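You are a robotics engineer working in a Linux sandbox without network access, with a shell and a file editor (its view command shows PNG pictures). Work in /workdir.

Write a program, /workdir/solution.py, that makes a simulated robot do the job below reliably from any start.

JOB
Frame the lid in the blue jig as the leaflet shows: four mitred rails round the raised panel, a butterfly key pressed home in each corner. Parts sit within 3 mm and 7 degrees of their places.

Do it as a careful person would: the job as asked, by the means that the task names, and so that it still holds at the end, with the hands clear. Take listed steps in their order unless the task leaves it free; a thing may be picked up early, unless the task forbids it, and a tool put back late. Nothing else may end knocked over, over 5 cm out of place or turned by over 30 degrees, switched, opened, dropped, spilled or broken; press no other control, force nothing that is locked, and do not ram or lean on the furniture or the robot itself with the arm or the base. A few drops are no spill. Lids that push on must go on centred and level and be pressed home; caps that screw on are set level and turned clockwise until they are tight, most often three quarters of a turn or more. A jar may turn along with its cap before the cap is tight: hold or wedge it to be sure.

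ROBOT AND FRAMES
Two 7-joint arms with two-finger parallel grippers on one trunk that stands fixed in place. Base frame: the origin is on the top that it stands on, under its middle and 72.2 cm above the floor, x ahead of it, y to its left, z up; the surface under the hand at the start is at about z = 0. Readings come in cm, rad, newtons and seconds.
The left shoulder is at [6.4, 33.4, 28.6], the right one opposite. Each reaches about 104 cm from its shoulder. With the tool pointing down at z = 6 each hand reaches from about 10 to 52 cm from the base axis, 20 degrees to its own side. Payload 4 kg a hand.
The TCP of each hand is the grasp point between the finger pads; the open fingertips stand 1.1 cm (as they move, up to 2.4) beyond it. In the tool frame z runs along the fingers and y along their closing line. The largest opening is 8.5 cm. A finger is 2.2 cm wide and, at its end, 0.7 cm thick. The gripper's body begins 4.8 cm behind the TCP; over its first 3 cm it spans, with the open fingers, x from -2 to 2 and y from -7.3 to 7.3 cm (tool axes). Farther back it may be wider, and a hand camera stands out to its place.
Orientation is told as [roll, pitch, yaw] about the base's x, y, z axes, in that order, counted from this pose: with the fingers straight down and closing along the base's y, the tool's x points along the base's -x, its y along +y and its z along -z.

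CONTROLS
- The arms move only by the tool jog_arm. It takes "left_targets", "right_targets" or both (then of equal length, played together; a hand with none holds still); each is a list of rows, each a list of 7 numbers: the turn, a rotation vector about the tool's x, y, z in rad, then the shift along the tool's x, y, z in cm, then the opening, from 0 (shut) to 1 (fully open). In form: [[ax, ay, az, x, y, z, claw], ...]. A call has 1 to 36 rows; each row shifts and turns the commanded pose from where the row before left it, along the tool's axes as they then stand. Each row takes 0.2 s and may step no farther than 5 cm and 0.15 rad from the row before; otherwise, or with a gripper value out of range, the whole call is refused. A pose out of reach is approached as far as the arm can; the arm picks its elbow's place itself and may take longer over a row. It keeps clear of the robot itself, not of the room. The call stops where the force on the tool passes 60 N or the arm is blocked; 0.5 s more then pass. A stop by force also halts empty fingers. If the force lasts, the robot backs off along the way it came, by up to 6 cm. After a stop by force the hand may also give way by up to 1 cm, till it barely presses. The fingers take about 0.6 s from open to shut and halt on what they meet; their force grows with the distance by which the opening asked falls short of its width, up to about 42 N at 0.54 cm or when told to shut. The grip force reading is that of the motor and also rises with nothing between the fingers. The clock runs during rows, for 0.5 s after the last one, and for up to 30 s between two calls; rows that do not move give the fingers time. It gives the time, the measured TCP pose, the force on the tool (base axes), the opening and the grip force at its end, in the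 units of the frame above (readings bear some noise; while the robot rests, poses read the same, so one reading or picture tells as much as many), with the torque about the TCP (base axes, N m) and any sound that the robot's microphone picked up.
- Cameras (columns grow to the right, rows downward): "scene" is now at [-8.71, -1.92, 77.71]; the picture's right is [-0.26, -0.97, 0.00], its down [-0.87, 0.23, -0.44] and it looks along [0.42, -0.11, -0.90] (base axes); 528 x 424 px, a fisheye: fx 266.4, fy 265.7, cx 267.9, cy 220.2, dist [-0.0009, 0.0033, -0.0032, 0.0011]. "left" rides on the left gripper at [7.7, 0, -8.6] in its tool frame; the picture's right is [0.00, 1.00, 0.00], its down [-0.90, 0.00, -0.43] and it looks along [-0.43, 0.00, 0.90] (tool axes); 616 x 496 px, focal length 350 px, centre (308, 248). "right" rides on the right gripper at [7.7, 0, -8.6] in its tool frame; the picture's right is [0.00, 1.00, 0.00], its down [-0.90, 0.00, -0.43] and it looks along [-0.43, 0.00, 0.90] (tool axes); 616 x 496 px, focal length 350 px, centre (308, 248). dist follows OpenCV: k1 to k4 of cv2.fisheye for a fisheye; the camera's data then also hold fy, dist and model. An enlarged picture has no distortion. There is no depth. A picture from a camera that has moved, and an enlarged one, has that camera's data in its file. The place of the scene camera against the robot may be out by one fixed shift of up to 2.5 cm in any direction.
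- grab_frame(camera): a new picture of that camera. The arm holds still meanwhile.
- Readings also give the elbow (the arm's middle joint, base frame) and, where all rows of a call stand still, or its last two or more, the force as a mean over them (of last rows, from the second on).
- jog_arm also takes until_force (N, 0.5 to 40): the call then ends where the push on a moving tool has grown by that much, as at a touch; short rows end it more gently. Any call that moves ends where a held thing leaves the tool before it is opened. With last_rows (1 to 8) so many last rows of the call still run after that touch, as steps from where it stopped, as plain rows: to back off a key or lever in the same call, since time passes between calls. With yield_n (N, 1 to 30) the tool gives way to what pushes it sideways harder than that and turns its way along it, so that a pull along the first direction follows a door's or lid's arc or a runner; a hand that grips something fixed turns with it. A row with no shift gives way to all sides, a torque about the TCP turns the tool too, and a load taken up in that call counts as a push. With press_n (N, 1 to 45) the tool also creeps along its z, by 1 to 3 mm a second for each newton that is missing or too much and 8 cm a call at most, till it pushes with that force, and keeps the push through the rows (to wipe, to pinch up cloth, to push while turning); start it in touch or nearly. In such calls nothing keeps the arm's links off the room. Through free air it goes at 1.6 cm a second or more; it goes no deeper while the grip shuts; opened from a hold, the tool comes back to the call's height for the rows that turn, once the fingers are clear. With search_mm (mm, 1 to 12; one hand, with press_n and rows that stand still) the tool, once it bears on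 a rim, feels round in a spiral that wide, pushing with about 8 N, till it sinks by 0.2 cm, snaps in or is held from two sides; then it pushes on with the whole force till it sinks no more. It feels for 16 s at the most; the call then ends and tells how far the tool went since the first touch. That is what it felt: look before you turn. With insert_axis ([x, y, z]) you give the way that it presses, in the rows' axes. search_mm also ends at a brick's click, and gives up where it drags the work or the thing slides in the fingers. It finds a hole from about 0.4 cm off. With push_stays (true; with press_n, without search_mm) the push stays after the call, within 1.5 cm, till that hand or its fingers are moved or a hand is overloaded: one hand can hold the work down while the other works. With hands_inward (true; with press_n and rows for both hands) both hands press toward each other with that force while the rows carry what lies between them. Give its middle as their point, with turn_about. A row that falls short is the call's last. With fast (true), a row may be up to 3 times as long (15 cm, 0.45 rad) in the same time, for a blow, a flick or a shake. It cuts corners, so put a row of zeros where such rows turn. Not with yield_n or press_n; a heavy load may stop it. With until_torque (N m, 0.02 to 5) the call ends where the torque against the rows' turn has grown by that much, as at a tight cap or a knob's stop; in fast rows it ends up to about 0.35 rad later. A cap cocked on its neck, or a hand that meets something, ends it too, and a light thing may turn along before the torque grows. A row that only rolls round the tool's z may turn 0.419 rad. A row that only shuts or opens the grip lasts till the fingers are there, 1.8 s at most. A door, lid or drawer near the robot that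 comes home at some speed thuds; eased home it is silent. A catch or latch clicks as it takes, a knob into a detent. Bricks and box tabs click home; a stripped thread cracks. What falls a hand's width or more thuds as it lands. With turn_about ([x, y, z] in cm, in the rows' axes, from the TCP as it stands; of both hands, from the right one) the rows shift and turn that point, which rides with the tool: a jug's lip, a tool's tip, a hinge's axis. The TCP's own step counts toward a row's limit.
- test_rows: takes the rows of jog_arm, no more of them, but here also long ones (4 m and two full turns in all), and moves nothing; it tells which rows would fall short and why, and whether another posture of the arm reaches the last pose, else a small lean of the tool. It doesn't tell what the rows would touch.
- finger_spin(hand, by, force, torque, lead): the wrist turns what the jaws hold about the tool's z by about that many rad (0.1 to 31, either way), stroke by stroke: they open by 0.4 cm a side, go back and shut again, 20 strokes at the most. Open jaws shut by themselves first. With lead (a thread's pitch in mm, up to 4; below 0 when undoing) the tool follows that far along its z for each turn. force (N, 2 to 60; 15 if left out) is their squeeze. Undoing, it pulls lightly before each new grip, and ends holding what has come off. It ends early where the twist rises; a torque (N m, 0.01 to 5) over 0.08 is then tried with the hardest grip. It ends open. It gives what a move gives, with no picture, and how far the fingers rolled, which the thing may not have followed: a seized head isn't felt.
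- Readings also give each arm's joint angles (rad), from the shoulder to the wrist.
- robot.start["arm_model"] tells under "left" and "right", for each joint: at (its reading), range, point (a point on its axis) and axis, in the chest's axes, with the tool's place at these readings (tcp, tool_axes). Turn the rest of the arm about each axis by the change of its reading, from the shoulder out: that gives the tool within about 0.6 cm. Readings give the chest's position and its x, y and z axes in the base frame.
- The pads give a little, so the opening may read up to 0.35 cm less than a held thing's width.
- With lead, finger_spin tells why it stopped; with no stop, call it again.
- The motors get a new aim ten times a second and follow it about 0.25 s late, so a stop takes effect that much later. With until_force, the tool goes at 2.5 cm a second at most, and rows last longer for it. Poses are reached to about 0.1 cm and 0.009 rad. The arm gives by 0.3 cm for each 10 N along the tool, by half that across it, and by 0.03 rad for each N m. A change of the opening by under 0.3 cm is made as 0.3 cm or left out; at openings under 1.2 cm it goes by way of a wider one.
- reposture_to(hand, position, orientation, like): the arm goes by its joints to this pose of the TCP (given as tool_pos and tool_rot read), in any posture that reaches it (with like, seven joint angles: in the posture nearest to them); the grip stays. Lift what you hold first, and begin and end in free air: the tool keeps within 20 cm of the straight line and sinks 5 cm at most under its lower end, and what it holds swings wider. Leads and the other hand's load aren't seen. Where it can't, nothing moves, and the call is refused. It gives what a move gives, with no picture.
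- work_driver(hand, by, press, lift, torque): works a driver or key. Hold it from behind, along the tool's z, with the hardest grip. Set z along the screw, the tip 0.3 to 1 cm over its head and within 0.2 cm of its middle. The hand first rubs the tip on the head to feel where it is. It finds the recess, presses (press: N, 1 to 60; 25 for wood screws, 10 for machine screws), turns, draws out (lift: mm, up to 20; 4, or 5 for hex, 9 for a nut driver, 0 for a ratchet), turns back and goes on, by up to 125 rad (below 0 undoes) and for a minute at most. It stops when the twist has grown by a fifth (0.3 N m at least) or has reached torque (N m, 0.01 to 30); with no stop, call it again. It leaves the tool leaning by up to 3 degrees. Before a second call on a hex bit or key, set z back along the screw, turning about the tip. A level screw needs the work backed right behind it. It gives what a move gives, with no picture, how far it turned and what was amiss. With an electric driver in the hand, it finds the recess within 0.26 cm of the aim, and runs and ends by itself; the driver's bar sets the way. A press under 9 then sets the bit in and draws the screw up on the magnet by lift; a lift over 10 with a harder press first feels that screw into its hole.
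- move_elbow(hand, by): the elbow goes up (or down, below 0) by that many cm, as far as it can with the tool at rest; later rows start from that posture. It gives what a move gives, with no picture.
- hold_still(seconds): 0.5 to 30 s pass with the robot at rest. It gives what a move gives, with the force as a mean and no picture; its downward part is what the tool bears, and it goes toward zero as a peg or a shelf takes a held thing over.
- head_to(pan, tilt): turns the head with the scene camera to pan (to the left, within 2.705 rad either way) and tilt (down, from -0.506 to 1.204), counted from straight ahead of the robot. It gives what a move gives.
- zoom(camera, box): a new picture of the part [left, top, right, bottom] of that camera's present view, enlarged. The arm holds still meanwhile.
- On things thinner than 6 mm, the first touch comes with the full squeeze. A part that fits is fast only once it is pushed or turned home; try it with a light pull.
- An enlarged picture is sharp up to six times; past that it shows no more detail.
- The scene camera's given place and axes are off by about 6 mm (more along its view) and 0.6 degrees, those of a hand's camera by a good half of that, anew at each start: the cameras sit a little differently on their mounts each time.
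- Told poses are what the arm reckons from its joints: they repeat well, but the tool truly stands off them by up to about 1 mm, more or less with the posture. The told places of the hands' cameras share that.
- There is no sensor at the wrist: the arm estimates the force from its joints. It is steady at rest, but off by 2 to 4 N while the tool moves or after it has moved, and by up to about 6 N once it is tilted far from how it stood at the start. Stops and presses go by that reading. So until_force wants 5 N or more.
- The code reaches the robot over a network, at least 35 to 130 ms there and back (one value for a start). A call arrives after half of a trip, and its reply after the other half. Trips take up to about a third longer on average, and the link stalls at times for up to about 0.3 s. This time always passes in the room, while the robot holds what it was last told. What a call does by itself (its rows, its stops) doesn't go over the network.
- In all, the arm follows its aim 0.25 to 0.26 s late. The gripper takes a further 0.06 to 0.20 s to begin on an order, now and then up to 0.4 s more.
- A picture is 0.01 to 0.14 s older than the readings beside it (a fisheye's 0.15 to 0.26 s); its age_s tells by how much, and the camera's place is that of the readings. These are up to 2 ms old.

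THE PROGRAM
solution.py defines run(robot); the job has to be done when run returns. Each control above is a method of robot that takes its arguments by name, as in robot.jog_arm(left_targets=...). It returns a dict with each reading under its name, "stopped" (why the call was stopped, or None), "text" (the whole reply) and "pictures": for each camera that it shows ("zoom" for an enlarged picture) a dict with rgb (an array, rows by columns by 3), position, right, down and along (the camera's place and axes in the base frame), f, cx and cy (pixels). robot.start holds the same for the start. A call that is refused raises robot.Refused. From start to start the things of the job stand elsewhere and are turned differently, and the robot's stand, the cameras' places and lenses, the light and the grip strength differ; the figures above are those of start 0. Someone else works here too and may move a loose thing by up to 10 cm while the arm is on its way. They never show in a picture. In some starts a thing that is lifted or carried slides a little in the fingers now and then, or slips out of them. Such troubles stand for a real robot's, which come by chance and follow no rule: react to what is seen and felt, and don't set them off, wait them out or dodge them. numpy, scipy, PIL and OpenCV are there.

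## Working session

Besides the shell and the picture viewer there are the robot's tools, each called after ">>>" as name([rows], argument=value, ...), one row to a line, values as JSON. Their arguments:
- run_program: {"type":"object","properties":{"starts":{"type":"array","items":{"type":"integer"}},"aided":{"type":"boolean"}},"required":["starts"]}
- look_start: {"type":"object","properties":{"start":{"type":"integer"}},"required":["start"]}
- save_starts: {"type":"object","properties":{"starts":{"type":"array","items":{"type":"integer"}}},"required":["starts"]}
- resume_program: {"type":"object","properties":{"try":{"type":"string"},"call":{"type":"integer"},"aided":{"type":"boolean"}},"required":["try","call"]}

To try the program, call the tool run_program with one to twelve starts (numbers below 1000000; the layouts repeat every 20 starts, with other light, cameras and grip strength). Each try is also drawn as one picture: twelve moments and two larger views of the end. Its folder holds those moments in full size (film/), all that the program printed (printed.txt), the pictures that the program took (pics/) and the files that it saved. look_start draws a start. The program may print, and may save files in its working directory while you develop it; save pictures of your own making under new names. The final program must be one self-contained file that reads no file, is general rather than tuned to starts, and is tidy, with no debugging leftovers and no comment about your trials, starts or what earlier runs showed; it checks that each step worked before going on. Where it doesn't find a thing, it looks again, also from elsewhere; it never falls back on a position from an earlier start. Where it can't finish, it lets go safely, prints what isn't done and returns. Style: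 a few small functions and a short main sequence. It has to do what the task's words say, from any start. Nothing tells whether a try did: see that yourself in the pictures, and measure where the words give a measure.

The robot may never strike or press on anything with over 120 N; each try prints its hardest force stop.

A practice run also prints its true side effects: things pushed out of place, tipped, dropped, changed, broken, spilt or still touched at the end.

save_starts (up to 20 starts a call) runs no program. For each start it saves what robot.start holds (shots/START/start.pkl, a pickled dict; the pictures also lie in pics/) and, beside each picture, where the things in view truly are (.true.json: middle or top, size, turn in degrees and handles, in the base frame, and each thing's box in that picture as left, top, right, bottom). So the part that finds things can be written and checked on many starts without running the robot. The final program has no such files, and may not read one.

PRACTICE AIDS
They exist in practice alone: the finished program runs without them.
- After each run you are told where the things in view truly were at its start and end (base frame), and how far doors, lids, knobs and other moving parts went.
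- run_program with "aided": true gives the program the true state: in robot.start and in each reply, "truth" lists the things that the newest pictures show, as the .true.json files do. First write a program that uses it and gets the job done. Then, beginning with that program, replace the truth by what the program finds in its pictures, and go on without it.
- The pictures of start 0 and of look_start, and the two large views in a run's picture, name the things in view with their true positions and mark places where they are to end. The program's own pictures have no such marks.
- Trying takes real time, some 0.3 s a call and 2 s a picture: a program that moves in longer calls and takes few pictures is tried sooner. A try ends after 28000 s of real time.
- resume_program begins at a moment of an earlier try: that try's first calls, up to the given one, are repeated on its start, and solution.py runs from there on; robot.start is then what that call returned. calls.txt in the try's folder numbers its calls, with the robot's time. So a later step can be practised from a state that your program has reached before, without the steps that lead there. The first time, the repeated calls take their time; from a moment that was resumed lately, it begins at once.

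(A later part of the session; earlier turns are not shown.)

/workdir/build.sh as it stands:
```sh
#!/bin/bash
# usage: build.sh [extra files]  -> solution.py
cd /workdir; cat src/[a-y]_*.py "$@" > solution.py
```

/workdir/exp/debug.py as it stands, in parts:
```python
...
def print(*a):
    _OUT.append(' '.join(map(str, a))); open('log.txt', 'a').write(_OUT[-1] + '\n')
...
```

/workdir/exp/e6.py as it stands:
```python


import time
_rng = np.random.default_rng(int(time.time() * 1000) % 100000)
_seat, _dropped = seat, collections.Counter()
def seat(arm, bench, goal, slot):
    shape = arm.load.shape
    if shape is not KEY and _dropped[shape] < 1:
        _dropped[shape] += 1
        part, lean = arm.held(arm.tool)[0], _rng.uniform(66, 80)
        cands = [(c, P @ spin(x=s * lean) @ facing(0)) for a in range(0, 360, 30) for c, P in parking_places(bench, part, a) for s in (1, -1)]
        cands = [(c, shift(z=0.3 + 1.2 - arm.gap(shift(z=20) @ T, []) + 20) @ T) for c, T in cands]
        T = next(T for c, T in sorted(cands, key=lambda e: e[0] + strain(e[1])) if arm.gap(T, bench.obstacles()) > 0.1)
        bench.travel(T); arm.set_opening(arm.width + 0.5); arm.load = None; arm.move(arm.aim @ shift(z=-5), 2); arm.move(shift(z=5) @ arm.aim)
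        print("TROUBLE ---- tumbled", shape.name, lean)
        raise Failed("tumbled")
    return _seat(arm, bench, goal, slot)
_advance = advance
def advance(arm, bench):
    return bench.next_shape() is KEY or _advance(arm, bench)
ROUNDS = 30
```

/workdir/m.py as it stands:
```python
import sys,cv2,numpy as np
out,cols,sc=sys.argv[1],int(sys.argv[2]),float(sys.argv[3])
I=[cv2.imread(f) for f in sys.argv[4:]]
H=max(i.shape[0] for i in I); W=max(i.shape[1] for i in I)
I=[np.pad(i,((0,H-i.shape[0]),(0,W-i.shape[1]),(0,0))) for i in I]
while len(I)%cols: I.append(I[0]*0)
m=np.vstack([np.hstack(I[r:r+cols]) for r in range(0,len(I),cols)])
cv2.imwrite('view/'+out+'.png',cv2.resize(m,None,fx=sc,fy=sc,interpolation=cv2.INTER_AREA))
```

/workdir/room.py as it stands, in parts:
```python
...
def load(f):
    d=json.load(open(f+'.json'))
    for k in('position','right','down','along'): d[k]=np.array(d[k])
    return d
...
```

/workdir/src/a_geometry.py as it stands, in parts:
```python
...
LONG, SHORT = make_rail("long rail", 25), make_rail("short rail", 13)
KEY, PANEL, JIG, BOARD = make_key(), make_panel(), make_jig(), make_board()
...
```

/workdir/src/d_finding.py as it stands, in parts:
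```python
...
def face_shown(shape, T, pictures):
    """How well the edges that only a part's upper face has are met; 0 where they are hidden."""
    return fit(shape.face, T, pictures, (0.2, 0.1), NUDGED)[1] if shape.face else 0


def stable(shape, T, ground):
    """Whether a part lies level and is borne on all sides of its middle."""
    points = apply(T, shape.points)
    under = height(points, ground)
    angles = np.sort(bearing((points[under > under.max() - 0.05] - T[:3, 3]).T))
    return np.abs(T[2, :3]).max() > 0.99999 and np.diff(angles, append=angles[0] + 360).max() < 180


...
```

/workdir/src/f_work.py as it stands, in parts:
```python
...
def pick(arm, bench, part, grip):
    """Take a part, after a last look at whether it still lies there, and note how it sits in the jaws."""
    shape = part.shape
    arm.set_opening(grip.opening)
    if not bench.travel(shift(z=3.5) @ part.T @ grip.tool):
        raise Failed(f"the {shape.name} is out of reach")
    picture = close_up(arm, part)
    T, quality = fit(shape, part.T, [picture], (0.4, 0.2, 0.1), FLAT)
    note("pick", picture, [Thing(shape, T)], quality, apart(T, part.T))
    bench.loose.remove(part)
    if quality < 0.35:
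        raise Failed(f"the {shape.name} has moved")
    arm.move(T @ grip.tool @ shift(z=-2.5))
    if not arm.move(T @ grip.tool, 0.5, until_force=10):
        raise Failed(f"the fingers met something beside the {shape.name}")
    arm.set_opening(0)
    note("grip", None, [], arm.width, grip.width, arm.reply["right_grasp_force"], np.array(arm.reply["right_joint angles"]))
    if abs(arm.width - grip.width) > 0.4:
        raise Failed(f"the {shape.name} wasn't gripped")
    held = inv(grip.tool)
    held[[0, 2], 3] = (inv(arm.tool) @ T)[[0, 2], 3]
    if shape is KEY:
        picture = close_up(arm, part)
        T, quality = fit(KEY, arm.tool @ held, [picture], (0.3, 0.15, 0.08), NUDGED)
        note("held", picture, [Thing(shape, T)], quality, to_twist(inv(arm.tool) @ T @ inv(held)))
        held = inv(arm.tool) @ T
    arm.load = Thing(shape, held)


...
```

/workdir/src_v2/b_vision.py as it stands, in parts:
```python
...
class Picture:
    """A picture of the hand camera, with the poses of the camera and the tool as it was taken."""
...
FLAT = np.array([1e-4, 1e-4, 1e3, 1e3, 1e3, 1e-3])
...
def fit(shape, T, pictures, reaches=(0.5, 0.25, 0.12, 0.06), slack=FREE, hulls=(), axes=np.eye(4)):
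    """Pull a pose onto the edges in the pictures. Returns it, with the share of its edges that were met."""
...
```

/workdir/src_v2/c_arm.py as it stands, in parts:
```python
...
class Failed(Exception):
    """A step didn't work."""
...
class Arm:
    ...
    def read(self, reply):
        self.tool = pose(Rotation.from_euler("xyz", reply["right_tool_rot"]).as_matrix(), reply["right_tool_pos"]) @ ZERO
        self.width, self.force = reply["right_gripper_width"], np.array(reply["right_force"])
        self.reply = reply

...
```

```bash
cd /workdir && sed -i 's/max() > 0.99999 and/max() > 1 - 1e-7 and/' src/d_finding.py && awk '$1>=106 && $1<=125' runs/029_start14/log.txt | cut -c1-150; python m.py a 3 0.5 runs/029_start14/n1[01]*{pick,load,place}.jpg
```

```text
106 exam   long rail [ 50.13 -14.42   2.1 ] [0. 0. 1.] 0.70 TRUE d=[ 0.03 -0.02  0.  ] tilt 0
106 plan   (3.60 5.20 2 1 4 0) 0
109 pick   0.48 (0.30 0.08)
112 grip   3.60 3.60 36.70 [ 0.17  0.8  -0.48  1.76  0.54  0.72  1.38]
115 load   0.58 r[ 0.01 -1.37  0.11] t[ 0.099 -0.048 -0.056]
115 place  0.74 r[-0.   -0.    0.01] t[0.065 0.025 0.   ]
117 load   0.61 r[-0.    0.18 -0.  ] t[ 0.297 -0.014 -0.014]
118 step   True r[-0.26 -0.31  5.93] t[ 0.165 -1.672  1.112] [ 1.6 -0.2 -1.5]
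119 step   False r[-0.34 -0.83  5.93] t[ 0.242 -1.652  0.599] [1.5 0.7 1.2]
120 step   False r[0.01 0.16 0.61] t[ 0.089 -0.454  0.582] [1.4 0.4 0.4]
121 step   False r[0.13 0.1  0.15] t[0.098 0.052 0.599] [ 1.7 -0.6  3.1]
122 floor  r[0.01 0.16 0.15] t[ 0.061 -0.014  0.612] [ 1.2 -0.1  0.9] 0.61
```

View /workdir/view/a.png

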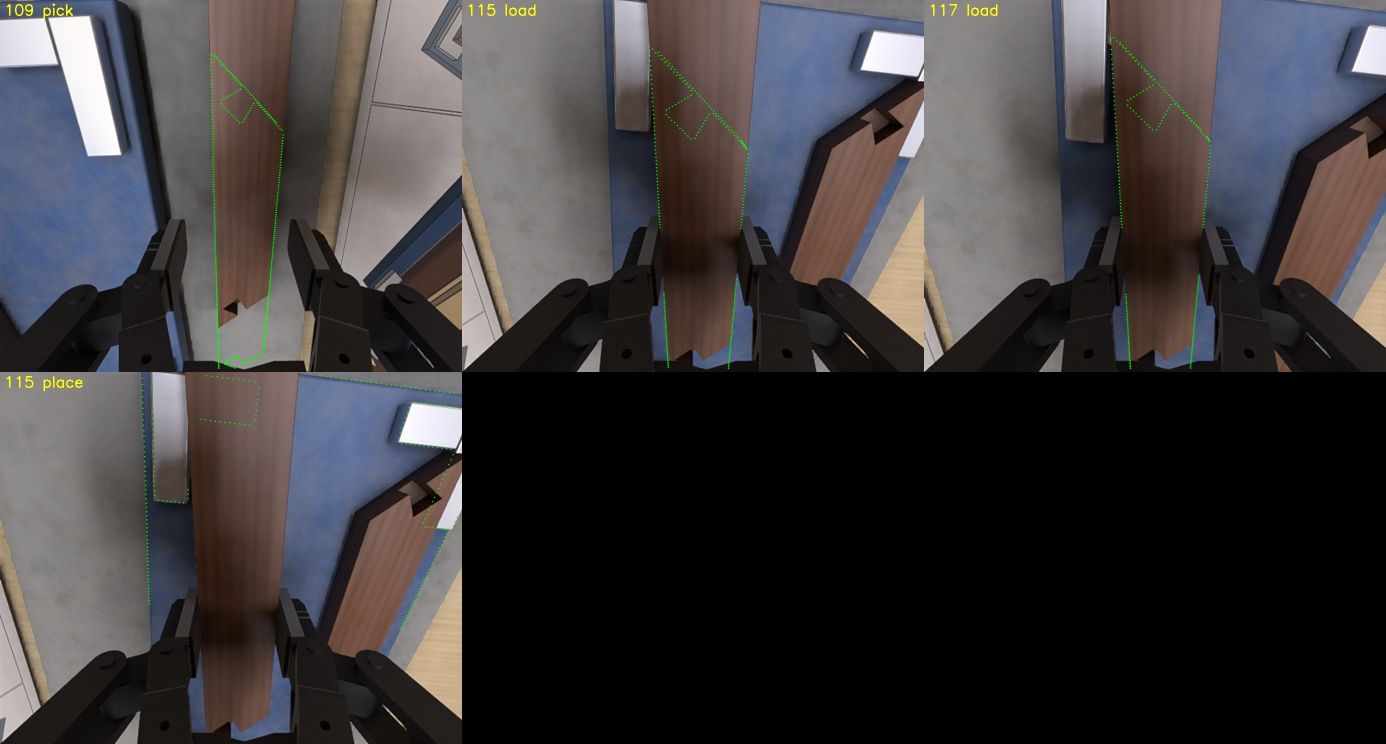

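```bash
cd /workdir && cat > t18.py <<'E'
from dev import *
S={'long rail':LONG,'short rail':SHORT,'panel':PANEL}
out=[]
for f in sorted(glob.glob('runs/02*/data.pkl')):
    D=pickle.load(open(f,'rb'))
    for e in D['log']:
        if e['tag']=='pick' and e['things'][0][0]!='key':
            d=dict(D['pics'][e['id']]); d['rgb']=cv2.imdecode(d['jpg'],1); p=Picture(d,d['tool'],d['width'],d['mount'])
            s,T=S[e['things'][0][0]],e['things'][0][1]
            out.append((face_shown(s,T,[p]),fit(s,T,[p],(0.1,),FLAT)[1],f[5:16],e['call'],s.name,T[2,2]))
out.sort()
for o in out[:28]: print('%.2f q %.2f %s %d %s up %.2f'%o)
print(len(out))
E
python t18.py
```

```text
0.00 q 0.29 028_start5/ 31 panel up -0.00
0.00 q 0.65 028_start5/ 56 panel up -1.00
0.00 q 0.88 027_start5/ 58 long rail up -1.00
0.00 q 0.88 027_start9/ 58 long rail up -1.00
0.00 q 0.92 027_start9/ 214 short rail up -1.00
0.09 q 0.14 027_start9/ 87 long rail up 1.00
0.10 q 0.69 026_start9/ 335 short rail up 1.00
0.12 q 0.44 026_start9/ 216 long rail up 0.98
0.13 q 0.19 029_start1/ 29 long rail up 1.00
0.20 q 0.49 029_start14 109 long rail up 1.00
0.27 q 0.23 021_start1/ 153 panel up 1.00
0.28 q 0.20 022_start3/ 136 panel up 1.00
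0.28 q 0.22 022_start13 151 panel up 1.00
0.32 q 0.32 026_start9/ 239 long rail up 0.99
0.33 q 0.32 026_start9/ 169 long rail up 0.98
0.35 q 0.32 026_start9/ 149 long rail up 0.98
0.51 q 0.66 026_start11 104 long rail up 1.00
0.53 q 0.66 026_start5/ 105 long rail up 1.00
0.56 q 0.73 026_start14 79 long rail up 1.00
0.57 q 0.77 026_start14 119 long rail up 1.00
0.58 q 0.78 021_start1/ 29 long rail up 1.00
0.59 q 0.76 021_start1/ 54 long rail up 1.00
0.59 q 0.75 021_start3/ 29 long rail up 1.00
0.59 q 0.75 021_start3/ 55 long rail up 1.00
0.60 q 0.79 026_start9/ 54 long rail up 1.00
0.60 q 0.75 022_start3/ 29 long rail up 1.00
0.61 q 0.74 029_start1/ 75 long rail up 1.00
0.62 q 0.76 022_start3/ 55 long rail up 1.00
148
```

```bash
cd /workdir && python - <<'E'
def sub(f,a,b):
    s=open(f).read(); assert s.count(a)==1,(f,a,s.count(a)); open(f,'w').write(s.replace(a,b))
sub('src/f_work.py','''    if quality < 0.35:
        raise Failed(f"the {shape.name} has moved")''','''    if quality < 0.35 or (T[2, 2] > 0.7 and 0 < face_shown(shape, T, [picture]) < 0.4):
        raise Failed(f"the {shape.name} has moved")''')
sub('exp/e6.py','_rng.uniform(66, 80)','_rng.uniform(78, 88)')
sub('exp/e6.py','_dropped[shape] < 1','_dropped[shape] < 1 + (shape is SHORT)')
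E
./build.sh exp/e6.py exp/debug.py && python -c "import solution"
```

```text
(no output)
```

>>> run_program(starts=[2,10,17], aided=true)

```text
start 2: the program ran to its end; ended at 744 s after 340 calls; force stops 0; side effects: none; picture: runs/030_start2/film.png
truly, at the start (base frame, cm): blue framing jig middle [40.7, -24.4, 2.7], turned -45.0 degrees; long mitred rail middle [26.3, -9.8, 2.1], turned 45.0 degrees; short mitred rail middle [11.9, -3.8, 2.1], turned 45.0 degrees; long mitred rail middle [21.2, -4.7, 2.1], turned 45.0 degrees; short mitred rail middle [29.6, 13.4, 2.1], turned -38.0 degrees; raised pine panel middle [54.4, -41.0, 2.6], turned 45.0 degrees; maple butterfly key middle [63.9, -56.7, 2.4], turned -111.0 degrees; maple butterfly key middle [51.4, -56.9, 1.2], turned -75.0 degrees; maple butterfly key middle [70.8, -45.3, 2.4], turned 54.0 degrees; maple butterfly key middle [66.5, -39.8, 2.4], turned -175.0 degrees; framed lid leaflet middle [62.7, -3.4, 13.3], turned -45.0 degrees; lid parts board middle [42.8, -22.3, 0.6], turned -45.0 degrees
truly, at the end (base frame, cm): blue framing jig middle [41.4, -25.2, 2.7], turned -46.0 degrees; long mitred rail middle [37.9, -28.5, 4.1], turned -46.0 degrees; short mitred rail middle [48.8, -33.0, 4.1], turned 44.0 degrees; long mitred rail middle [44.8, -21.9, 4.1], turned 134.0 degrees; short mitred rail middle [33.9, -17.5, 4.1], turned -136.0 degrees; raised pine panel middle [41.4, -25.3, 4.6], turned -46.0 degrees; maple butterfly key middle [66.5, -39.8, 2.4], turned -175.0 degrees; lid parts board middle [42.8, -22.3, 0.6], turned -45.0 degrees; framed lid leaflet middle [62.7, -3.4, 13.3], turned -45.0 degrees
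TROUBLE ---- tumbled long rail 84.67595054590142
Trying again: tumbled
Trying again: the short rail has moved
TROUBLE ---- tumbled short rail 80.62235618150585
Trying again: tumbled
TROUBLE ---- tumbled short rail 82.25957182371275
Trying again: tumbled
TROUBLE ---- tumbled panel 80.96263974461762
Trying again: tumbled
The lid is framed.
calls 340 pics 87 real s 1301 cpu 101 {'reposture_to': 230, 'jog_arm': 828, 'grab_frame': 131, 'move_elbow': 1 reach: 5 surveys: 8

start 10: the program ran to its end; ended at 1089 s after 503 calls; force stops 0; side effects: none; picture: runs/030_start10/film.png
truly, at the start (base frame, cm): blue framing jig middle [39.9, -21.0, 2.7], turned 36.0 degrees; long mitred rail middle [26.3, -9.8, 2.1], turned 45.0 degrees; short mitred rail middle [11.9, -3.8, 2.1], turned 45.0 degrees; long mitred rail middle [21.2, -4.7, 2.1], turned 45.0 degrees; short mitred rail middle [27.7, 15.1, 2.1], turned -25.0 degrees; raised pine panel middle [46.9, -40.4, 2.6], turned -141.0 degrees; maple butterfly key middle [69.7, -58.6, 1.2], turned 50.0 degrees; maple butterfly key middle [58.3, -56.2, 2.4], turned -4.0 degrees; maple butterfly key middle [69.1, -37.7, 2.4], turned -178.0 degrees; maple butterfly key middle [69.8, -51.7, 2.4], turned 165.0 degrees; framed lid leaflet middle [61.4, -2.0, 13.3], turned -45.0 degrees; lid parts board middle [42.8, -22.3, 0.6], turned -45.0 degrees
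truly, at the end (base frame, cm): blue framing jig middle [39.1, -20.0, 2.7], turned 31.0 degrees; long mitred rail middle [41.5, -24.1, 4.1], turned 31.0 degrees; short mitred rail middle [48.2, -14.5, 4.1], turned 121.0 degrees; long mitred rail middle [36.6, -15.9, 4.1], turned -149.0 degrees; short mitred rail middle [29.9, -25.6, 4.1], turned -59.0 degrees; raised pine panel middle [46.9, -40.4, 2.6], turned -141.0 degrees; maple butterfly key middle [58.2, -56.2, 2.4], turned -4.0 degrees; lid parts board middle [42.8, -22.3, 0.6], turned -45.0 degrees; framed lid leaflet middle [61.4, -2.0, 13.3], turned -45.0 degrees
TROUBLE ---- tumbled long rail 80.19986326976385
Trying again: tumbled
Trying again: the long rail slipped out
Trying again: the long rail slipped out
Trying again: the long rail doesn't sit right
TROUBLE ---- tumbled short rail 85.1630344192984
Trying again: tumbled
TROUBLE ---- tumbled short rail 87.82377915591708
Trying again: tumbled
Trying again: the short rail slipped out
Not done: panel, key, key, key, key
calls 503 pics 129 real s 1850 cpu 166 {'reposture_to': 264, 'jog_arm': 1232, 'grab_frame': 182, 'move_elbow': reach: 8 surveys: 9

start 17: the program ran to its end; ended at 701 s after 316 calls; force stops 0; side effects: none; picture: runs/030_start17/film.png
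truly, at the start (base frame, cm): blue framing jig middle [40.7, -24.4, 2.7], turned -45.0 degrees; long mitred rail middle [26.3, -9.8, 2.1], turned 45.0 degrees; short mitred rail middle [27.4, -35.1, 0.9], turned -12.0 degrees; long mitred rail middle [21.2, -4.7, 2.1], turned 45.0 degrees; short mitred rail middle [27.6, 16.2, 2.0], turned -133.0 degrees; raised pine panel middle [60.8, -62.3, 2.4], turned -109.0 degrees; maple butterfly key middle [46.4, -54.6, 1.2], turned -148.0 degrees; maple butterfly key middle [49.6, -54.0, 0.7], turned -61.0 degrees; maple butterfly key middle [65.8, -44.5, 2.4], turned 145.0 degrees; maple butterfly key middle [72.8, -44.3, 2.4], turned -118.0 degrees; framed lid leaflet middle [62.2, -2.8, 13.3], turned -45.0 degrees; lid parts board middle [42.8, -22.3, 0.6], turned -45.0 degrees
truly, at the end (base frame, cm): blue framing jig middle [41.0, -24.7, 2.7], turned -46.0 degrees; long mitred rail middle [37.6, -28.0, 4.1], turned -46.0 degrees; short mitred rail middle [48.5, -32.4, 4.1], turned 44.0 degrees; long mitred rail middle [44.4, -21.4, 4.1], turned 134.0 degrees; short mitred rail middle [33.7, -17.0, 4.1], turned -136.0 degrees; raised pine panel middle [41.1, -24.7, 4.6], turned -46.0 degrees; lid parts board middle [42.8, -22.3, 0.6], turned -45.0 degrees; framed lid leaflet middle [62.2, -2.8, 13.3], turned -45.0 degrees
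TROUBLE ---- tumbled long rail 81.8943933054253
Trying again: tumbled
TROUBLE ---- tumbled short rail 78.38891023874953
Trying again: tumbled
TROUBLE ---- tumbled short rail 79.79327860838089
Trying again: tumbled
Trying again: the short rail slipped out
TROUBLE ---- tumbled panel 87.34463199436027
Trying again: tumbled
The lid is framed.
calls 316 pics 79 real s 1241 cpu 96 {'reposture_to': 208, 'jog_arm': 804, 'grab_frame': 130, 'move_elbow': 3} reach: 7 surveys: 7
```

```bash
cd /workdir && for d in runs/030*; do grep -v "step\|place \|grip \|floor\| jig \|loose" $d/log.txt | cut -c1-130 | head -75 | grep -v "load\|pick"; done
```

```text
 26 exam   long rail [21.31 -4.61  2.1 ] [-0.  0.  1.] 0.67 TRUE d=[0.11 0.09 0.  ] tilt 0
 26 plan   (3.60 5.20 2 1 4 0) 0
 35 !! reach: row 1 (row 1: the arm would meet the robot's body; short by 0.7 cm and 0.0 rad) [1.581, 1.304, 0.094, 1.283, 0.531, 
TROUBLE ---- tumbled long rail 80.19986326976385
Trying again: tumbled
 38 !! reach: row 1 (row 1: the arm would meet the robot's body; short by 1.0 cm and 0.0 rad) [1.585, 1.201, 0.099, 1.337, 0.545, 
 40 !! reach: row 1 (row 1: the arm would meet the other arm; short by 0.3 cm and 0.0 rad) [1.587, 1.157, 0.101, 1.353, 0.552, 1.8
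 53 exam   long rail [31.35 -6.22  2.1 ] [ 0. -0.  1.] 0.77 TRUE d=[0.15 0.08 0.  ] tilt 0
 53 plan   (3.60 5.20 2 1 4 0) 0
 73 sits   long rail 0 0.83 0.07 0.06
 78 exam   long rail [20.76 -2.97  3.07] [ 0.06  0.18 -0.98] 0.71 TRUE d=[ 0.06  0.03 -0.03] tilt 168
 78 plan   (3.60 5.20 2 1 7.20 -32) None
 88 park   r[-0.23 -0.31  0.02] t[ 0.147  0.08  -0.031] [ 0.6 -3.4  4.5]
 89 laid   [36.61  0.44  5.65] [-0.9  0.2  1. ] 3.60
 90 laid   [36.59  0.51  3.77] [ 0.4 -0.6  2.2] 3.60
107 exam   long rail [28.62  5.21  2.1 ] [-0.  0.  1.] 0.69 TRUE d=[0.12 0.01 0.  ] tilt 0
107 plan   (3.60 5.20 2 1 2 10) 1
Trying again: the long rail slipped out
134 sits   long rail 1 0.25 0.10 0.18
134 exam   long rail [ 37.96 -17.76   4.1 ] [-0.  0.  1.] 0.85 TRUE d=[0.16 0.04 0.  ] tilt 0
134 plan   (3.60 5.20 2 1 0 0) 1
143 stopped: stopped in row 5 (right hand): the held thing left the tool; the commanded pose is now the measured one
Trying again: the long rail slipped out
160 sits   long rail 1 0.23 0.19 0.05
160 exam   long rail [ 38.14 -18.01   4.1 ] [ 0. -0.  1.] 0.77 TRUE d=[0.14 0.09 0.  ] tilt 0
160 plan   (3.60 5.20 2 1 0 0) 1
180 sits   long rail 1 0.77 0.40 2.29
Trying again: the long rail doesn't sit right
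197 sits   long rail 1 0.24 0.21 0.00
197 exam   long rail [ 36.43 -17.95   4.1 ] [0. 0. 1.] 0.85 TRUE d=[0.13 0.05 0.  ] tilt 0
197 plan   (3.60 5.20 2 1 0 0) 1
217 sits   long rail 1 0.89 0.05 0.07
222 exam   short rail [11.99 -3.77  2.1 ] [0. 0. 1.] 0.73 TRUE d=[0.09 0.03 0.  ] tilt 0
222 plan   (3.60 5.20 2 1 1 -10) 1
TROUBLE ---- tumbled short rail 85.1630344192984
Trying again: tumbled
250 exam   short rail [27.76 15.14  2.19] [-0.   -0.02  1.  ] 0.77 TRUE d=[0.16 0.04 0.09] tilt 0
250 plan   (3.60 5.20 2 1 0 -10) 1
258 !! reach: row 22 (row 22: the arm would meet the other arm; short by 0.8 cm and 0.0 rad) [1.794, 0.876, 0.461, 1.51, 0.459, 1.
260 !! reach: row 1 (row 1: the arm would meet the other arm; short by 1.7 cm and 0.0 rad) [1.798, 0.878, 0.464, 1.511, 0.461, 1.2
261 !! reach: row 1 (row 1: the arm would meet the other arm; short by 0.5 cm and 0.0 rad) [1.799, 0.843, 0.466, 1.501, 0.468, 1.2
TROUBLE ---- tumbled short rail 87.82377915591708
Trying again: tumbled
263 !! reach: row 1 (row 1: the arm would meet the other arm; short by 0.8 cm and 0.0 rad) [1.799, 0.843, 0.468, 1.501, 0.468, 1.2
265 !! reach: row 1 (row 1: the arm would meet the other arm; short by 1.7 cm and 0.0 rad) [1.799, 0.841, 0.468, 1.501, 0.468, 1.2
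278 exam   short rail [31.22  5.45  2.1 ] [ 0. -0.  1.] 0.73 TRUE d=[0.12 0.05 0.  ] tilt 0
278 plan   (3.60 5.20 2 1 0 -10) 1
300 sits   short rail 1 0.81 0.03 0.21
305 exam   short rail [32.62 -6.59  2.1 ] [0. 0. 1.] 0.78 TRUE d=[0.12 0.11 0.  ] tilt 0
305 plan   (3.60 5.20 2 1 -1 0) None
314 park   r[-0.    0.07  0.01] t[-0.026 -0.044  0.03 ] [ 0.1 -0.9  1. ]
321 exam   short rail [30.07  3.42  2.1 ] [-0.  0.  1.] 0.76 TRUE d=[0.07 0.02 0.  ] tilt 0
 26 exam   long rail [21.12 -4.5   2.1 ] [0. 0. 1.] 0.74 TRUE d=[-0.08  0.2   0.  ] tilt 0
 26 plan   (3.60 5.20 2 1 4 0) 1
 33 !! reach: row 26 (row 26: the arm would meet the other arm; short by 0.2 cm and 0.052 rad) [1.499, 1.005, -0.03, 1.468, 0.508,
 35 !! reach: row 1 (row 1: the arm would meet the other arm; short by 1.7 cm and 0.0 rad) [1.499, 1.005, -0.031, 1.468, 0.508, 1.
 36 !! reach: row 1 (row 1: the arm would meet the other arm; short by 2.5 cm and 0.0 rad) [1.499, 1.005, -0.031, 1.468, 0.508, 1.
TROUBLE ---- tumbled long rail 81.8943933054253
Trying again: tumbled
 38 !! reach: row 1 (row 1: the arm would meet the other arm; short by 0.8 cm and 0.0 rad) [1.499, 1.005, -0.031, 1.468, 0.508, 1.
 40 !! reach: row 1 (row 1: the arm would meet the other arm; short by 2.3 cm and 0.0 rad) [1.499, 1.005, -0.03, 1.468, 0.508, 1.6
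 53 exam   long rail [26.34 -9.65  2.1 ] [0. 0. 1.] 0.78 TRUE d=[0.04 0.15 0.  ] tilt 0
 53 plan   (3.60 5.20 2 1 4 0) 1
 73 sits   long rail 1 0.85 0.04 0.08
 78 exam   long rail [19.9  -5.02  2.1 ] [ 0. -0.  1.] 0.70 TRUE d=[-0.1   0.18  0.  ] tilt 0
 78 plan   (3.60 5.20 2 1 4 0) 0
 98 sits   long rail 0 0.88 0.09 0.09
104 exam   short rail [ 27.46 -35.01   0.9 ] [-0. -0.  1.] 0.74 TRUE d=[0.06 0.09 0.  ] tilt 0
104 plan   (3.60 5.20 2 1 0 -10) 1
TROUBLE ---- tumbled short rail 78.38891023874953
Trying again: tumbled
132 exam   short rail [19.5  0.1  2.1] [-0. -0.  1.] 0.65 TRUE d=[-0.1  0.1  0. ] tilt 0
132 plan   (3.60 5.20 2 1 0 0) 1
TROUBLE ---- tumbled short rail 79.79327860838089
Trying again: tumbled
147 !! {'heard': 'thud'}
147 !! heard: thud [0.096, 0.171, 0.211, 1.806, 0.223, 0.789, -0.595]
159 exam   short rail [23.94 -3.54  2.1 ] [-0.  0. -1.] 0.62 TRUE d=[-0.06  0.06  0.  ] tilt 180
159 plan   (3.60 5.20 2 1 1.20 -32) None
169 park   r[ 0.   -0.48  0.27] t[0.099 0.085 0.046] [-0.2  5.1  2.3]
170 laid   [26.48 -0.31  4.15] [-0.9  3.   2.9] 3.60
171 laid   [26.54 -0.32  3.77] [1.1 2.6 1.4] 3.60
188 exam   short rail [27.54 16.33  2.39] [-0.22 -0.04  0.97] 0.70 TRUE d=[-0.16  0.13  0.39] tilt 11
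188 plan   (3.60 5.20 2 1 0 0) 0
210 sits   short rail 0 0.83 0.02 0.13
215 exam   short rail [23.95  1.11  2.1 ] [-0.  0.  1.] 0.65 TRUE d=[-0.05  0.11 -0.  ] tilt 0
215 plan   (3.60 5.20 2 1 0 0) 1
222 stopped: stopped in row 6 (right hand): the held thing left the tool; the commanded pose is now the measured one
Trying again: the short rail slipped out
239 exam   short rail [24.14  1.33  2.1 ] [-0.  0.  1.] 0.68 TRUE d=[-0.06  0.13  0.  ] tilt 0
239 plan   (3.60 5.20 2 1 -1 0) 1
261 sits   short rail 1 0.88 0.03 0.09
266 exam   panel [ 61.02 -62.37   2.64] [ 0.1  -0.    0.99] 0.47 TRUE d=[ 0.22 -0.07  0.24] tilt 10
266 plan   (5.70 7.30 2 1 1.50 0) 0
TROUBLE ---- tumbled panel 87.34463199436027
Trying again: tumbled
294 exam   panel [ 57.74 -47.77   2.6 ] [-0. -0.  1.] 0.68 TRUE d=[0.04 0.03 0.  ] tilt 0
294 plan   (5.70 7.30 2 1 1.50 0) 0
315 press  0.03 [-2.  -0.3 15.2]
The lid is framed.
calls 316 pics 79 real s 1241 cpu 96 {'reposture_to': 208, 'jog_arm': 804, 'grab_frame': 130, 'move_elbow': 3}
 26 exam   long rail [21.08 -4.68  2.1 ] [0. 0. 1.] 0.70 TRUE d=[-0.12  0.02  0.  ] tilt 0
 26 plan   (3.60 5.20 2 1 4 0) 1
 36 !! reach: row 1 (row 1: the arm would meet the robot's body; short by 1.1 cm and 0.0 rad) [1.583, 1.347, 0.089, 1.265, 0.55, 1
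TROUBLE ---- tumbled long rail 84.67595054590142
Trying again: tumbled
 39 !! reach: row 1 (row 1: the arm would meet the robot's body; short by 0.8 cm and 0.0 rad) [1.585, 1.248, 0.094, 1.323, 0.565, 
 41 !! reach: row 2 (row 2: the arm would meet the other arm; short by 0.5 cm and 0.0 rad) [1.618, 1.157, 0.155, 1.363, 0.559, 1.9
 54 exam   long rail [26.21 -9.8   2.1 ] [ 0. -0.  1.] 0.67 TRUE d=[-0.09 -0.1   0.  ] tilt 0
 54 plan   (3.60 5.20 2 1 4 0) 1
 74 sits   long rail 1 0.71 0.04 0.01
 89 exam   long rail [ 34.52 -25.46   5.9 ] [0. 0. 1.] 0.83 TRUE d=[-0.18  0.04  0.  ] tilt 0
 89 plan   (3.60 5.20 2 1 4 0) 0
109 sits   long rail 0 0.89 0.11 0.09
114 exam   short rail [11.78 -3.84  2.1 ] [-0. -0.  1.] 0.80 TRUE d=[-0.12 -0.04  0.  ] tilt 0
114 plan   (3.60 5.20 2 1 1 -10) 1
Trying again: the short rail has moved
135 exam   short rail [19.51 -5.5   2.1 ] [0. 0. 1.] 0.68 TRUE d=[-0.09 -0.    0.  ] tilt 0
135 plan   (3.60 5.20 2 1 0 0) 1
TROUBLE ---- tumbled short rail 80.62235618150585
Trying again: tumbled
162 exam   short rail [19.98 -9.17  2.1 ] [ 0. -0. -1.] 0.57 TRUE d=[-0.12  0.03  0.  ] tilt 180
162 plan   (3.60 5.20 2 1 1.20 -45) None
172 park   r[-0.02 -0.53  0.13] t[ 0.143  0.105 -0.021] [ 0.7 -0.7  4. ]
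173 laid   [26.31 -0.55  4.26] [-1.   0.   4.3] 3.60
174 laid   [26.43 -0.6   3.74] [ 1.2 -0.8  3. ] 3.60
191 exam   short rail [23.76  0.73  2.1 ] [-0.  0.  1.] 0.78 TRUE d=[-0.14 -0.07  0.  ] tilt 0
191 plan   (3.60 5.20 2 1 0 0) 0
TROUBLE ---- tumbled short rail 82.25957182371275
Trying again: tumbled
207 !! {'heard': 'thud'}
207 !! heard: thud [-0.333, 0.145, -0.194, 1.785, 0.152, 0.792, -0.283]
219 exam   short rail [29.48 13.37  2.1 ] [-0. -0.  1.] 0.81 TRUE d=[-0.12 -0.03  0.  ] tilt 0
219 plan   (3.60 5.20 2 1 0 0) 0
240 sits   short rail 0 0.88 0.07 0.03
245 exam   short rail [24.23 -6.9   3.  ] [-0. -1.  0.] 0.65 TRUE d=[-0.07  0.    0.  ] tilt 90
245 plan   (1.80 3.40 1 2 0 0) None
254 park   r[ 0.4  -0.11 -0.08] t[0.098 0.11  0.14 ] [-0.3  0.4  2.6]
261 exam   short rail [28.82  4.92  2.1 ] [-0. -0.  1.] 0.88 TRUE d=[-0.08 -0.08  0.  ] tilt 0
261 plan   (3.60 5.20 2 1 0 0) 1
284 sits   short rail 1 0.92 0.03 0.07
290 exam   panel [ 54.35 -41.     2.6 ] [-0. -0.  1.] 0.75 TRUE d=[-0.15 -0.    0.  ] tilt 0
290 plan   (5.70 7.30 2 1 1.50 0) 0
TROUBLE ---- tumbled panel 80.96263974461762
Trying again: tumbled
318 exam   panel [ 60.84 -42.37   2.6 ] [-0. -0.  1.] 0.71 TRUE d=[-0.16  0.03  0.  ] tilt 0
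318 plan   (5.70 7.30 2 1 0.50 0) 0
339 press  -0.03 [-2.3 -0.9 16.2]
The lid is framed.
calls 340 pics 87 real s 1301 cpu 101 {'reposture_to': 230, 'jog_arm': 828, 'grab_frame': 131, 'move_elbow': 10}
```

```bash
cd /workdir && for d in runs/030*; do echo $d; grep " jig \|tumbled .* " $d/log.txt | cut -c1-50; done; awk '$1>=300' runs/030_start10/log.txt | grep -v "step\|place \|grip \|floor\| jig \|load\|pick" | cut -c1-130 | head -60; awk '$1>=107 && $1<=122' runs/030_start10/log.txt | cut -c1-130
```

```text
runs/030_start10
 21 jig    [ 40.09 -20.92   3.2 ] -143.71 0.80 r[ 
TROUBLE ---- tumbled long rail 80.19986326976385
 48 jig    [ 40.1 -20.9   3.2] -143.72 0.72 r[ 0.1
102 jig    [ 40.1  -20.91   3.2 ] -143.70 0.74 r[ 
129 jig    [ 40.1 -20.9   3.2] -143.70 0.74 r[ 0.1
155 jig    [ 40.09 -20.91   3.2 ] -143.70 0.76 r[ 
192 jig    [ 39.19 -19.9    3.2 ] -148.83 0.79 r[ 
TROUBLE ---- tumbled short rail 85.1630344192984
245 jig    [ 39.19 -19.89   3.2 ] -148.81 0.70 r[ 
TROUBLE ---- tumbled short rail 87.82377915591708
273 jig    [ 39.19 -19.89   3.2 ] -148.84 0.72 r[ 
473 jig    [ 39.2  -19.91   3.2 ] -148.84 0.70 r[ 
runs/030_start17
 21 jig    [ 40.67 -24.32   3.19] -44.99 0.80 r[0.
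TROUBLE ---- tumbled long rail 81.8943933054253
 48 jig    [ 40.68 -24.29   3.19] -45.02 0.75 r[0.
TROUBLE ---- tumbled short rail 78.38891023874953
127 jig    [ 40.9  -24.48   3.2 ] -45.64 0.84 r[0.
TROUBLE ---- tumbled short rail 79.79327860838089
154 jig    [ 41.05 -24.64   3.2 ] -46.22 0.83 r[0.
183 jig    [ 41.06 -24.64   3.2 ] -46.23 0.81 r[0.
234 jig    [ 41.06 -24.64   3.2 ] -46.23 0.75 r[0.
TROUBLE ---- tumbled panel 87.34463199436027
289 jig    [ 41.05 -24.63   3.2 ] -46.23 0.74 r[0.
runs/030_start2
 21 jig    [ 40.56 -24.4    3.2 ] -44.97 0.81 r[ 0
TROUBLE ---- tumbled long rail 84.67595054590142
 49 jig    [ 40.57 -24.41   3.2 ] -45.00 0.86 r[ 0
 84 jig    [ 40.55 -24.42   3.2 ] -45.02 0.78 r[ 0
129 jig    [ 40.56 -24.41   3.2 ] -45.00 0.78 r[ 0
TROUBLE ---- tumbled short rail 80.62235618150585
157 jig    [ 41.14 -24.99   3.2 ] -46.42 0.81 r[ 0
186 jig    [ 41.13 -24.98   3.2 ] -46.40 0.79 r[ 0
TROUBLE ---- tumbled short rail 82.25957182371275
214 jig    [ 41.28 -25.2    3.2 ] -46.16 0.83 r[ 0
TROUBLE ---- tumbled panel 80.96263974461762
313 jig    [ 41.27 -25.21   3.2 ] -46.19 0.78 r[ 0
TROUBLE ---- tumbled long rail 80.19986326976385
Trying again: tumbled
Trying again: the long rail slipped out
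Trying again: the long rail slipped out
Trying again: the long rail doesn't sit right
TROUBLE ---- tumbled short rail 85.1630344192984
Trying again: tumbled
TROUBLE ---- tumbled short rail 87.82377915591708
Trying again: tumbled
300 sits   short rail 1 0.81 0.03 0.21
305 exam   short rail [32.62 -6.59  2.1 ] [0. 0. 1.] 0.78 TRUE d=[0.12 0.11 0.  ] tilt 0
305 plan   (3.60 5.20 2 1 -1 0) None
314 park   r[-0.    0.07  0.01] t[-0.026 -0.044  0.03 ] [ 0.1 -0.9  1. ]
321 exam   short rail [30.07  3.42  2.1 ] [-0.  0.  1.] 0.76 TRUE d=[0.07 0.02 0.  ] tilt 0
321 plan   (3.60 5.20 2 1 0 0) None
330 park   r[-0.  -0.2 -0.1] t[ 0.1   -0.024 -0.   ] [-0.1 -1.   2.3]
337 exam   short rail [30.15  3.29  2.1 ] [0. 0. 1.] 0.76 TRUE d=[0.05 0.09 0.  ] tilt 0
337 plan   (3.60 5.20 2 1 0 0) None
346 park   r[-0.11  0.12 -0.27] t[0.081 0.031 0.019] [-1.2 -0.6  2.1]
353 exam   short rail [30.13  3.36  2.1 ] [-0.  0.  1.] 0.75 TRUE d=[0.03 0.06 0.  ] tilt 0
353 plan   (3.60 5.20 2 1 1 0) None
363 park   r[-0.23 -0.1   0.07] t[0.119 0.014 0.096] [-0.2 -0.5  2.2]
371 exam   short rail [30.07  3.44  2.1 ] [-0. -0.  1.] 0.72 TRUE d=[0.07 0.04 0.  ] tilt 0
371 plan   (3.60 5.20 2 1 -1 0) None
381 park   r[ 0.    0.22 -0.04] t[0.065 0.032 0.049] [0.1 0.8 2.3]
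388 exam   short rail [30.17  3.26  2.1 ] [-0.  0.  1.] 0.77 TRUE d=[0.07 0.06 0.  ] tilt 0
388 plan   (3.60 5.20 2 1 1 0) None
397 park   r[ 0.4  -0.01 -0.01] t[0.115 0.015 0.019] [-0.6 -1.3  4.1]
404 exam   short rail [28.05  5.4   2.1 ] [ 0. -0.  1.] 0.72 TRUE d=[ 0.15 -0.    0.  ] tilt 0
404 plan   (3.60 5.20 2 1 0 0) None
414 park   r[-0.17  0.11  0.05] t[-0.011 -0.069  0.032] [-0.3  0.   1.2]
421 exam   short rail [28.03  5.52  2.1 ] [ 0. -0.  1.] 0.72 TRUE d=[0.13 0.02 0.  ] tilt 0
421 plan   (3.60 5.20 2 1 0 0) None
431 park   r[ 0.28 -0.17 -0.11] t[0.013 0.157 0.019] [-1.1  0.4  1.9]
438 exam   short rail [27.9   5.31  2.1 ] [0. 0. 1.] 0.68 TRUE d=[ 0.1   0.11 -0.  ] tilt 0
438 plan   (3.60 5.20 2 1 -1 0) None
447 park   r[-0.11 -0.29  0.25] t[0.108 0.003 0.066] [1.  1.8 2.3]
454 exam   short rail [25.94  7.65  2.1 ] [-0. -0.  1.] 0.74 TRUE d=[0.14 0.05 0.  ] tilt 0
454 plan   (3.60 5.20 2 1 0 0) None
461 stopped: stopped in row 22 (right hand): the held thing left the tool; the commanded pose is now the measured one
Trying again: the short rail slipped out
473 loose  (s [26.  8.  2.] 0.89) (p [ 45. -10.   6.] 0.61) (k [ 58. -56.   2.] 0.61) (k [ 70. -59.   1.] 0.56) (k [ 69. -38.   2.
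478 exam   short rail [25.82  7.88  2.1 ] [0. 0. 1.] 0.74 TRUE d=[0.12 0.08 0.  ] tilt 0
478 plan   (3.60 5.20 2 1 1 -45) 0
500 sits   short rail 0 0.71 0.15 0.03
Not done: panel, key, key, key, key
calls 503 pics 129 real s 1850 cpu 166 {'reposture_to': 264, 'jog_arm': 1232, 'grab_frame': 182, 'move_elbow': 4}
107 exam   long rail [28.62  5.21  2.1 ] [-0.  0.  1.] 0.69 TRUE d=[0.12 0.01 0.  ] tilt 0
107 plan   (3.60 5.20 2 1 2 10) 1
110 pick   0.87 (0.04 0.04)
113 grip   3.60 3.60 42.80 [ 0.55  0.82 -0.63  1.83  0.46  0.66  1.23]
116 load   0.94 r[-0.01  0.13  0.06] t[0.185 0.042 0.017]
116 place  0.90 r[ 0.    0.   -0.01] t[-0.038 -0.016 -0.   ]
```

```bash
cd /workdir && grep "jig\|board" view/tab.txt | awk '{printf "%s", $0; if (NR%2==0) print ""}' | sed 's/\[30.0, 18.0, 2.9\]//; s/\[80.0, 32.0, 1.2\]//; s/blue framing//; s/lid parts//' ; awk '$1>=160 && $1<=181' runs/030_start10/log.txt | cut -c1-130; python m.py a 3 0.5 runs/030_start10/n1[67]*{exam,pick,load,place}.jpg
```

```text
    jig [37.4, -26.5, 2.7]  -148.0 0     board  [39.2, -25.8, 0.6]  -45.0 0 
    jig [33.6, -31.5, 2.7]  -45.0 0     board  [35.7, -29.4, 0.6]  -45.0 0 
    jig [40.7, -24.4, 2.7]  -45.0 0     board  [42.8, -22.3, 0.6]  -45.0 0 
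    jig [39.1, -24.8, 2.6]  44.0 0     board  [46.3, -25.8, 0.6]  -45.0 0 
    jig [40.7, -24.4, 2.7]  -45.0 0     board  [42.8, -22.3, 0.6]  -45.0 0 
    jig [43.8, -27.8, 2.7]  48.0 0     board  [42.8, -22.3, 0.6]  -45.0 0 
    jig [39.1, -22.8, 2.7]  46.0 0     board  [42.8, -22.3, 0.6]  -45.0 0 
    jig [40.7, -24.4, 2.7]  -45.0 0     board  [42.8, -22.3, 0.6]  -45.0 0 
    jig [37.1, -27.9, 2.7]  -45.0 0     board  [39.2, -25.8, 0.6]  -45.0 0 
    jig [40.7, -24.4, 2.7]  -45.0 0     board  [42.8, -22.3, 0.6]  -45.0 0 
    jig [39.9, -21.0, 2.7]  36.0 0     board  [42.8, -22.3, 0.6]  -45.0 0 
    jig [44.2, -27.9, 2.7]  -45.0 0     board  [46.3, -25.8, 0.6]  -45.0 0 
    jig [42.9, -31.3, 2.7]  -7.0 0     board  [39.2, -25.8, 0.6]  -45.0 0 
    jig [38.3, -27.0, 2.7]  127.0 0     board  [39.2, -25.8, 0.6]  -45.0 0 
    jig [40.7, -24.4, 2.7]  -45.0 0     board  [42.8, -22.3, 0.6]  -45.0 0 
    jig [40.7, -24.4, 2.7]  -45.0 0     board  [42.8, -22.3, 0.6]  -45.0 0 
    jig [42.1, -24.2, 2.7]  8.0 0     board  [42.8, -22.3, 0.6]  -45.0 0 
    jig [40.7, -24.4, 2.7]  -45.0 0     board  [42.8, -22.3, 0.6]  -45.0 0 
    jig [44.2, -27.9, 2.7]  -45.0 0     board  [46.3, -25.8, 0.6]  -45.0 0 
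    jig [37.1, -27.9, 2.7]  -45.0 0     board  [39.2, -25.8, 0.6]  -45.0 0 
160 sits   long rail 1 0.23 0.19 0.05
160 exam   long rail [ 38.14 -18.01   4.1 ] [ 0. -0.  1.] 0.77 TRUE d=[0.14 0.09 0.  ] tilt 0
160 plan   (3.60 5.20 2 1 0 0) 1
163 pick   0.88 (0.04 0.01)
166 grip   3.60 3.60 42.80 [ 0.36  0.54 -0.09  2.14  0.1   0.47  0.17]
168 load   0.88 r[ 0.   -0.08  0.05] t[ 1.145  0.048 -0.019]
168 place  0.87 r[ 0.   -0.   -0.01] t[-0.054 -0.024 -0.   ]
170 load   0.89 r[ 0.   -0.08  0.04] t[ 0.039 -0.004 -0.009]
171 step   True r[-0.    0.05  6.05] t[ 0.169 -1.493  1.429] [-0.3 -2.2 -0.1]
172 step   True r[-0.14  0.44  6.51] t[ 0.23  -1.541  0.34 ] [ 1.2 -0.2  0.5]
173 step   True r[-0.29  0.04  1.24] t[ 0.045 -0.491  0.259] [ 4.4 -3.8 -1.6]
174 step   True r[-0.29 -0.02  1.29] t[ 0.017 -0.108  0.21 ] [ 5.9 -5.1  0.4]
175 floor  r[-0.23 -0.24  1.29] t[ 0.003 -0.116  0.105] [ 2.2 -3.9 -1.1] 0.31
180 sits   long rail 1 0.77 0.40 2.29
```

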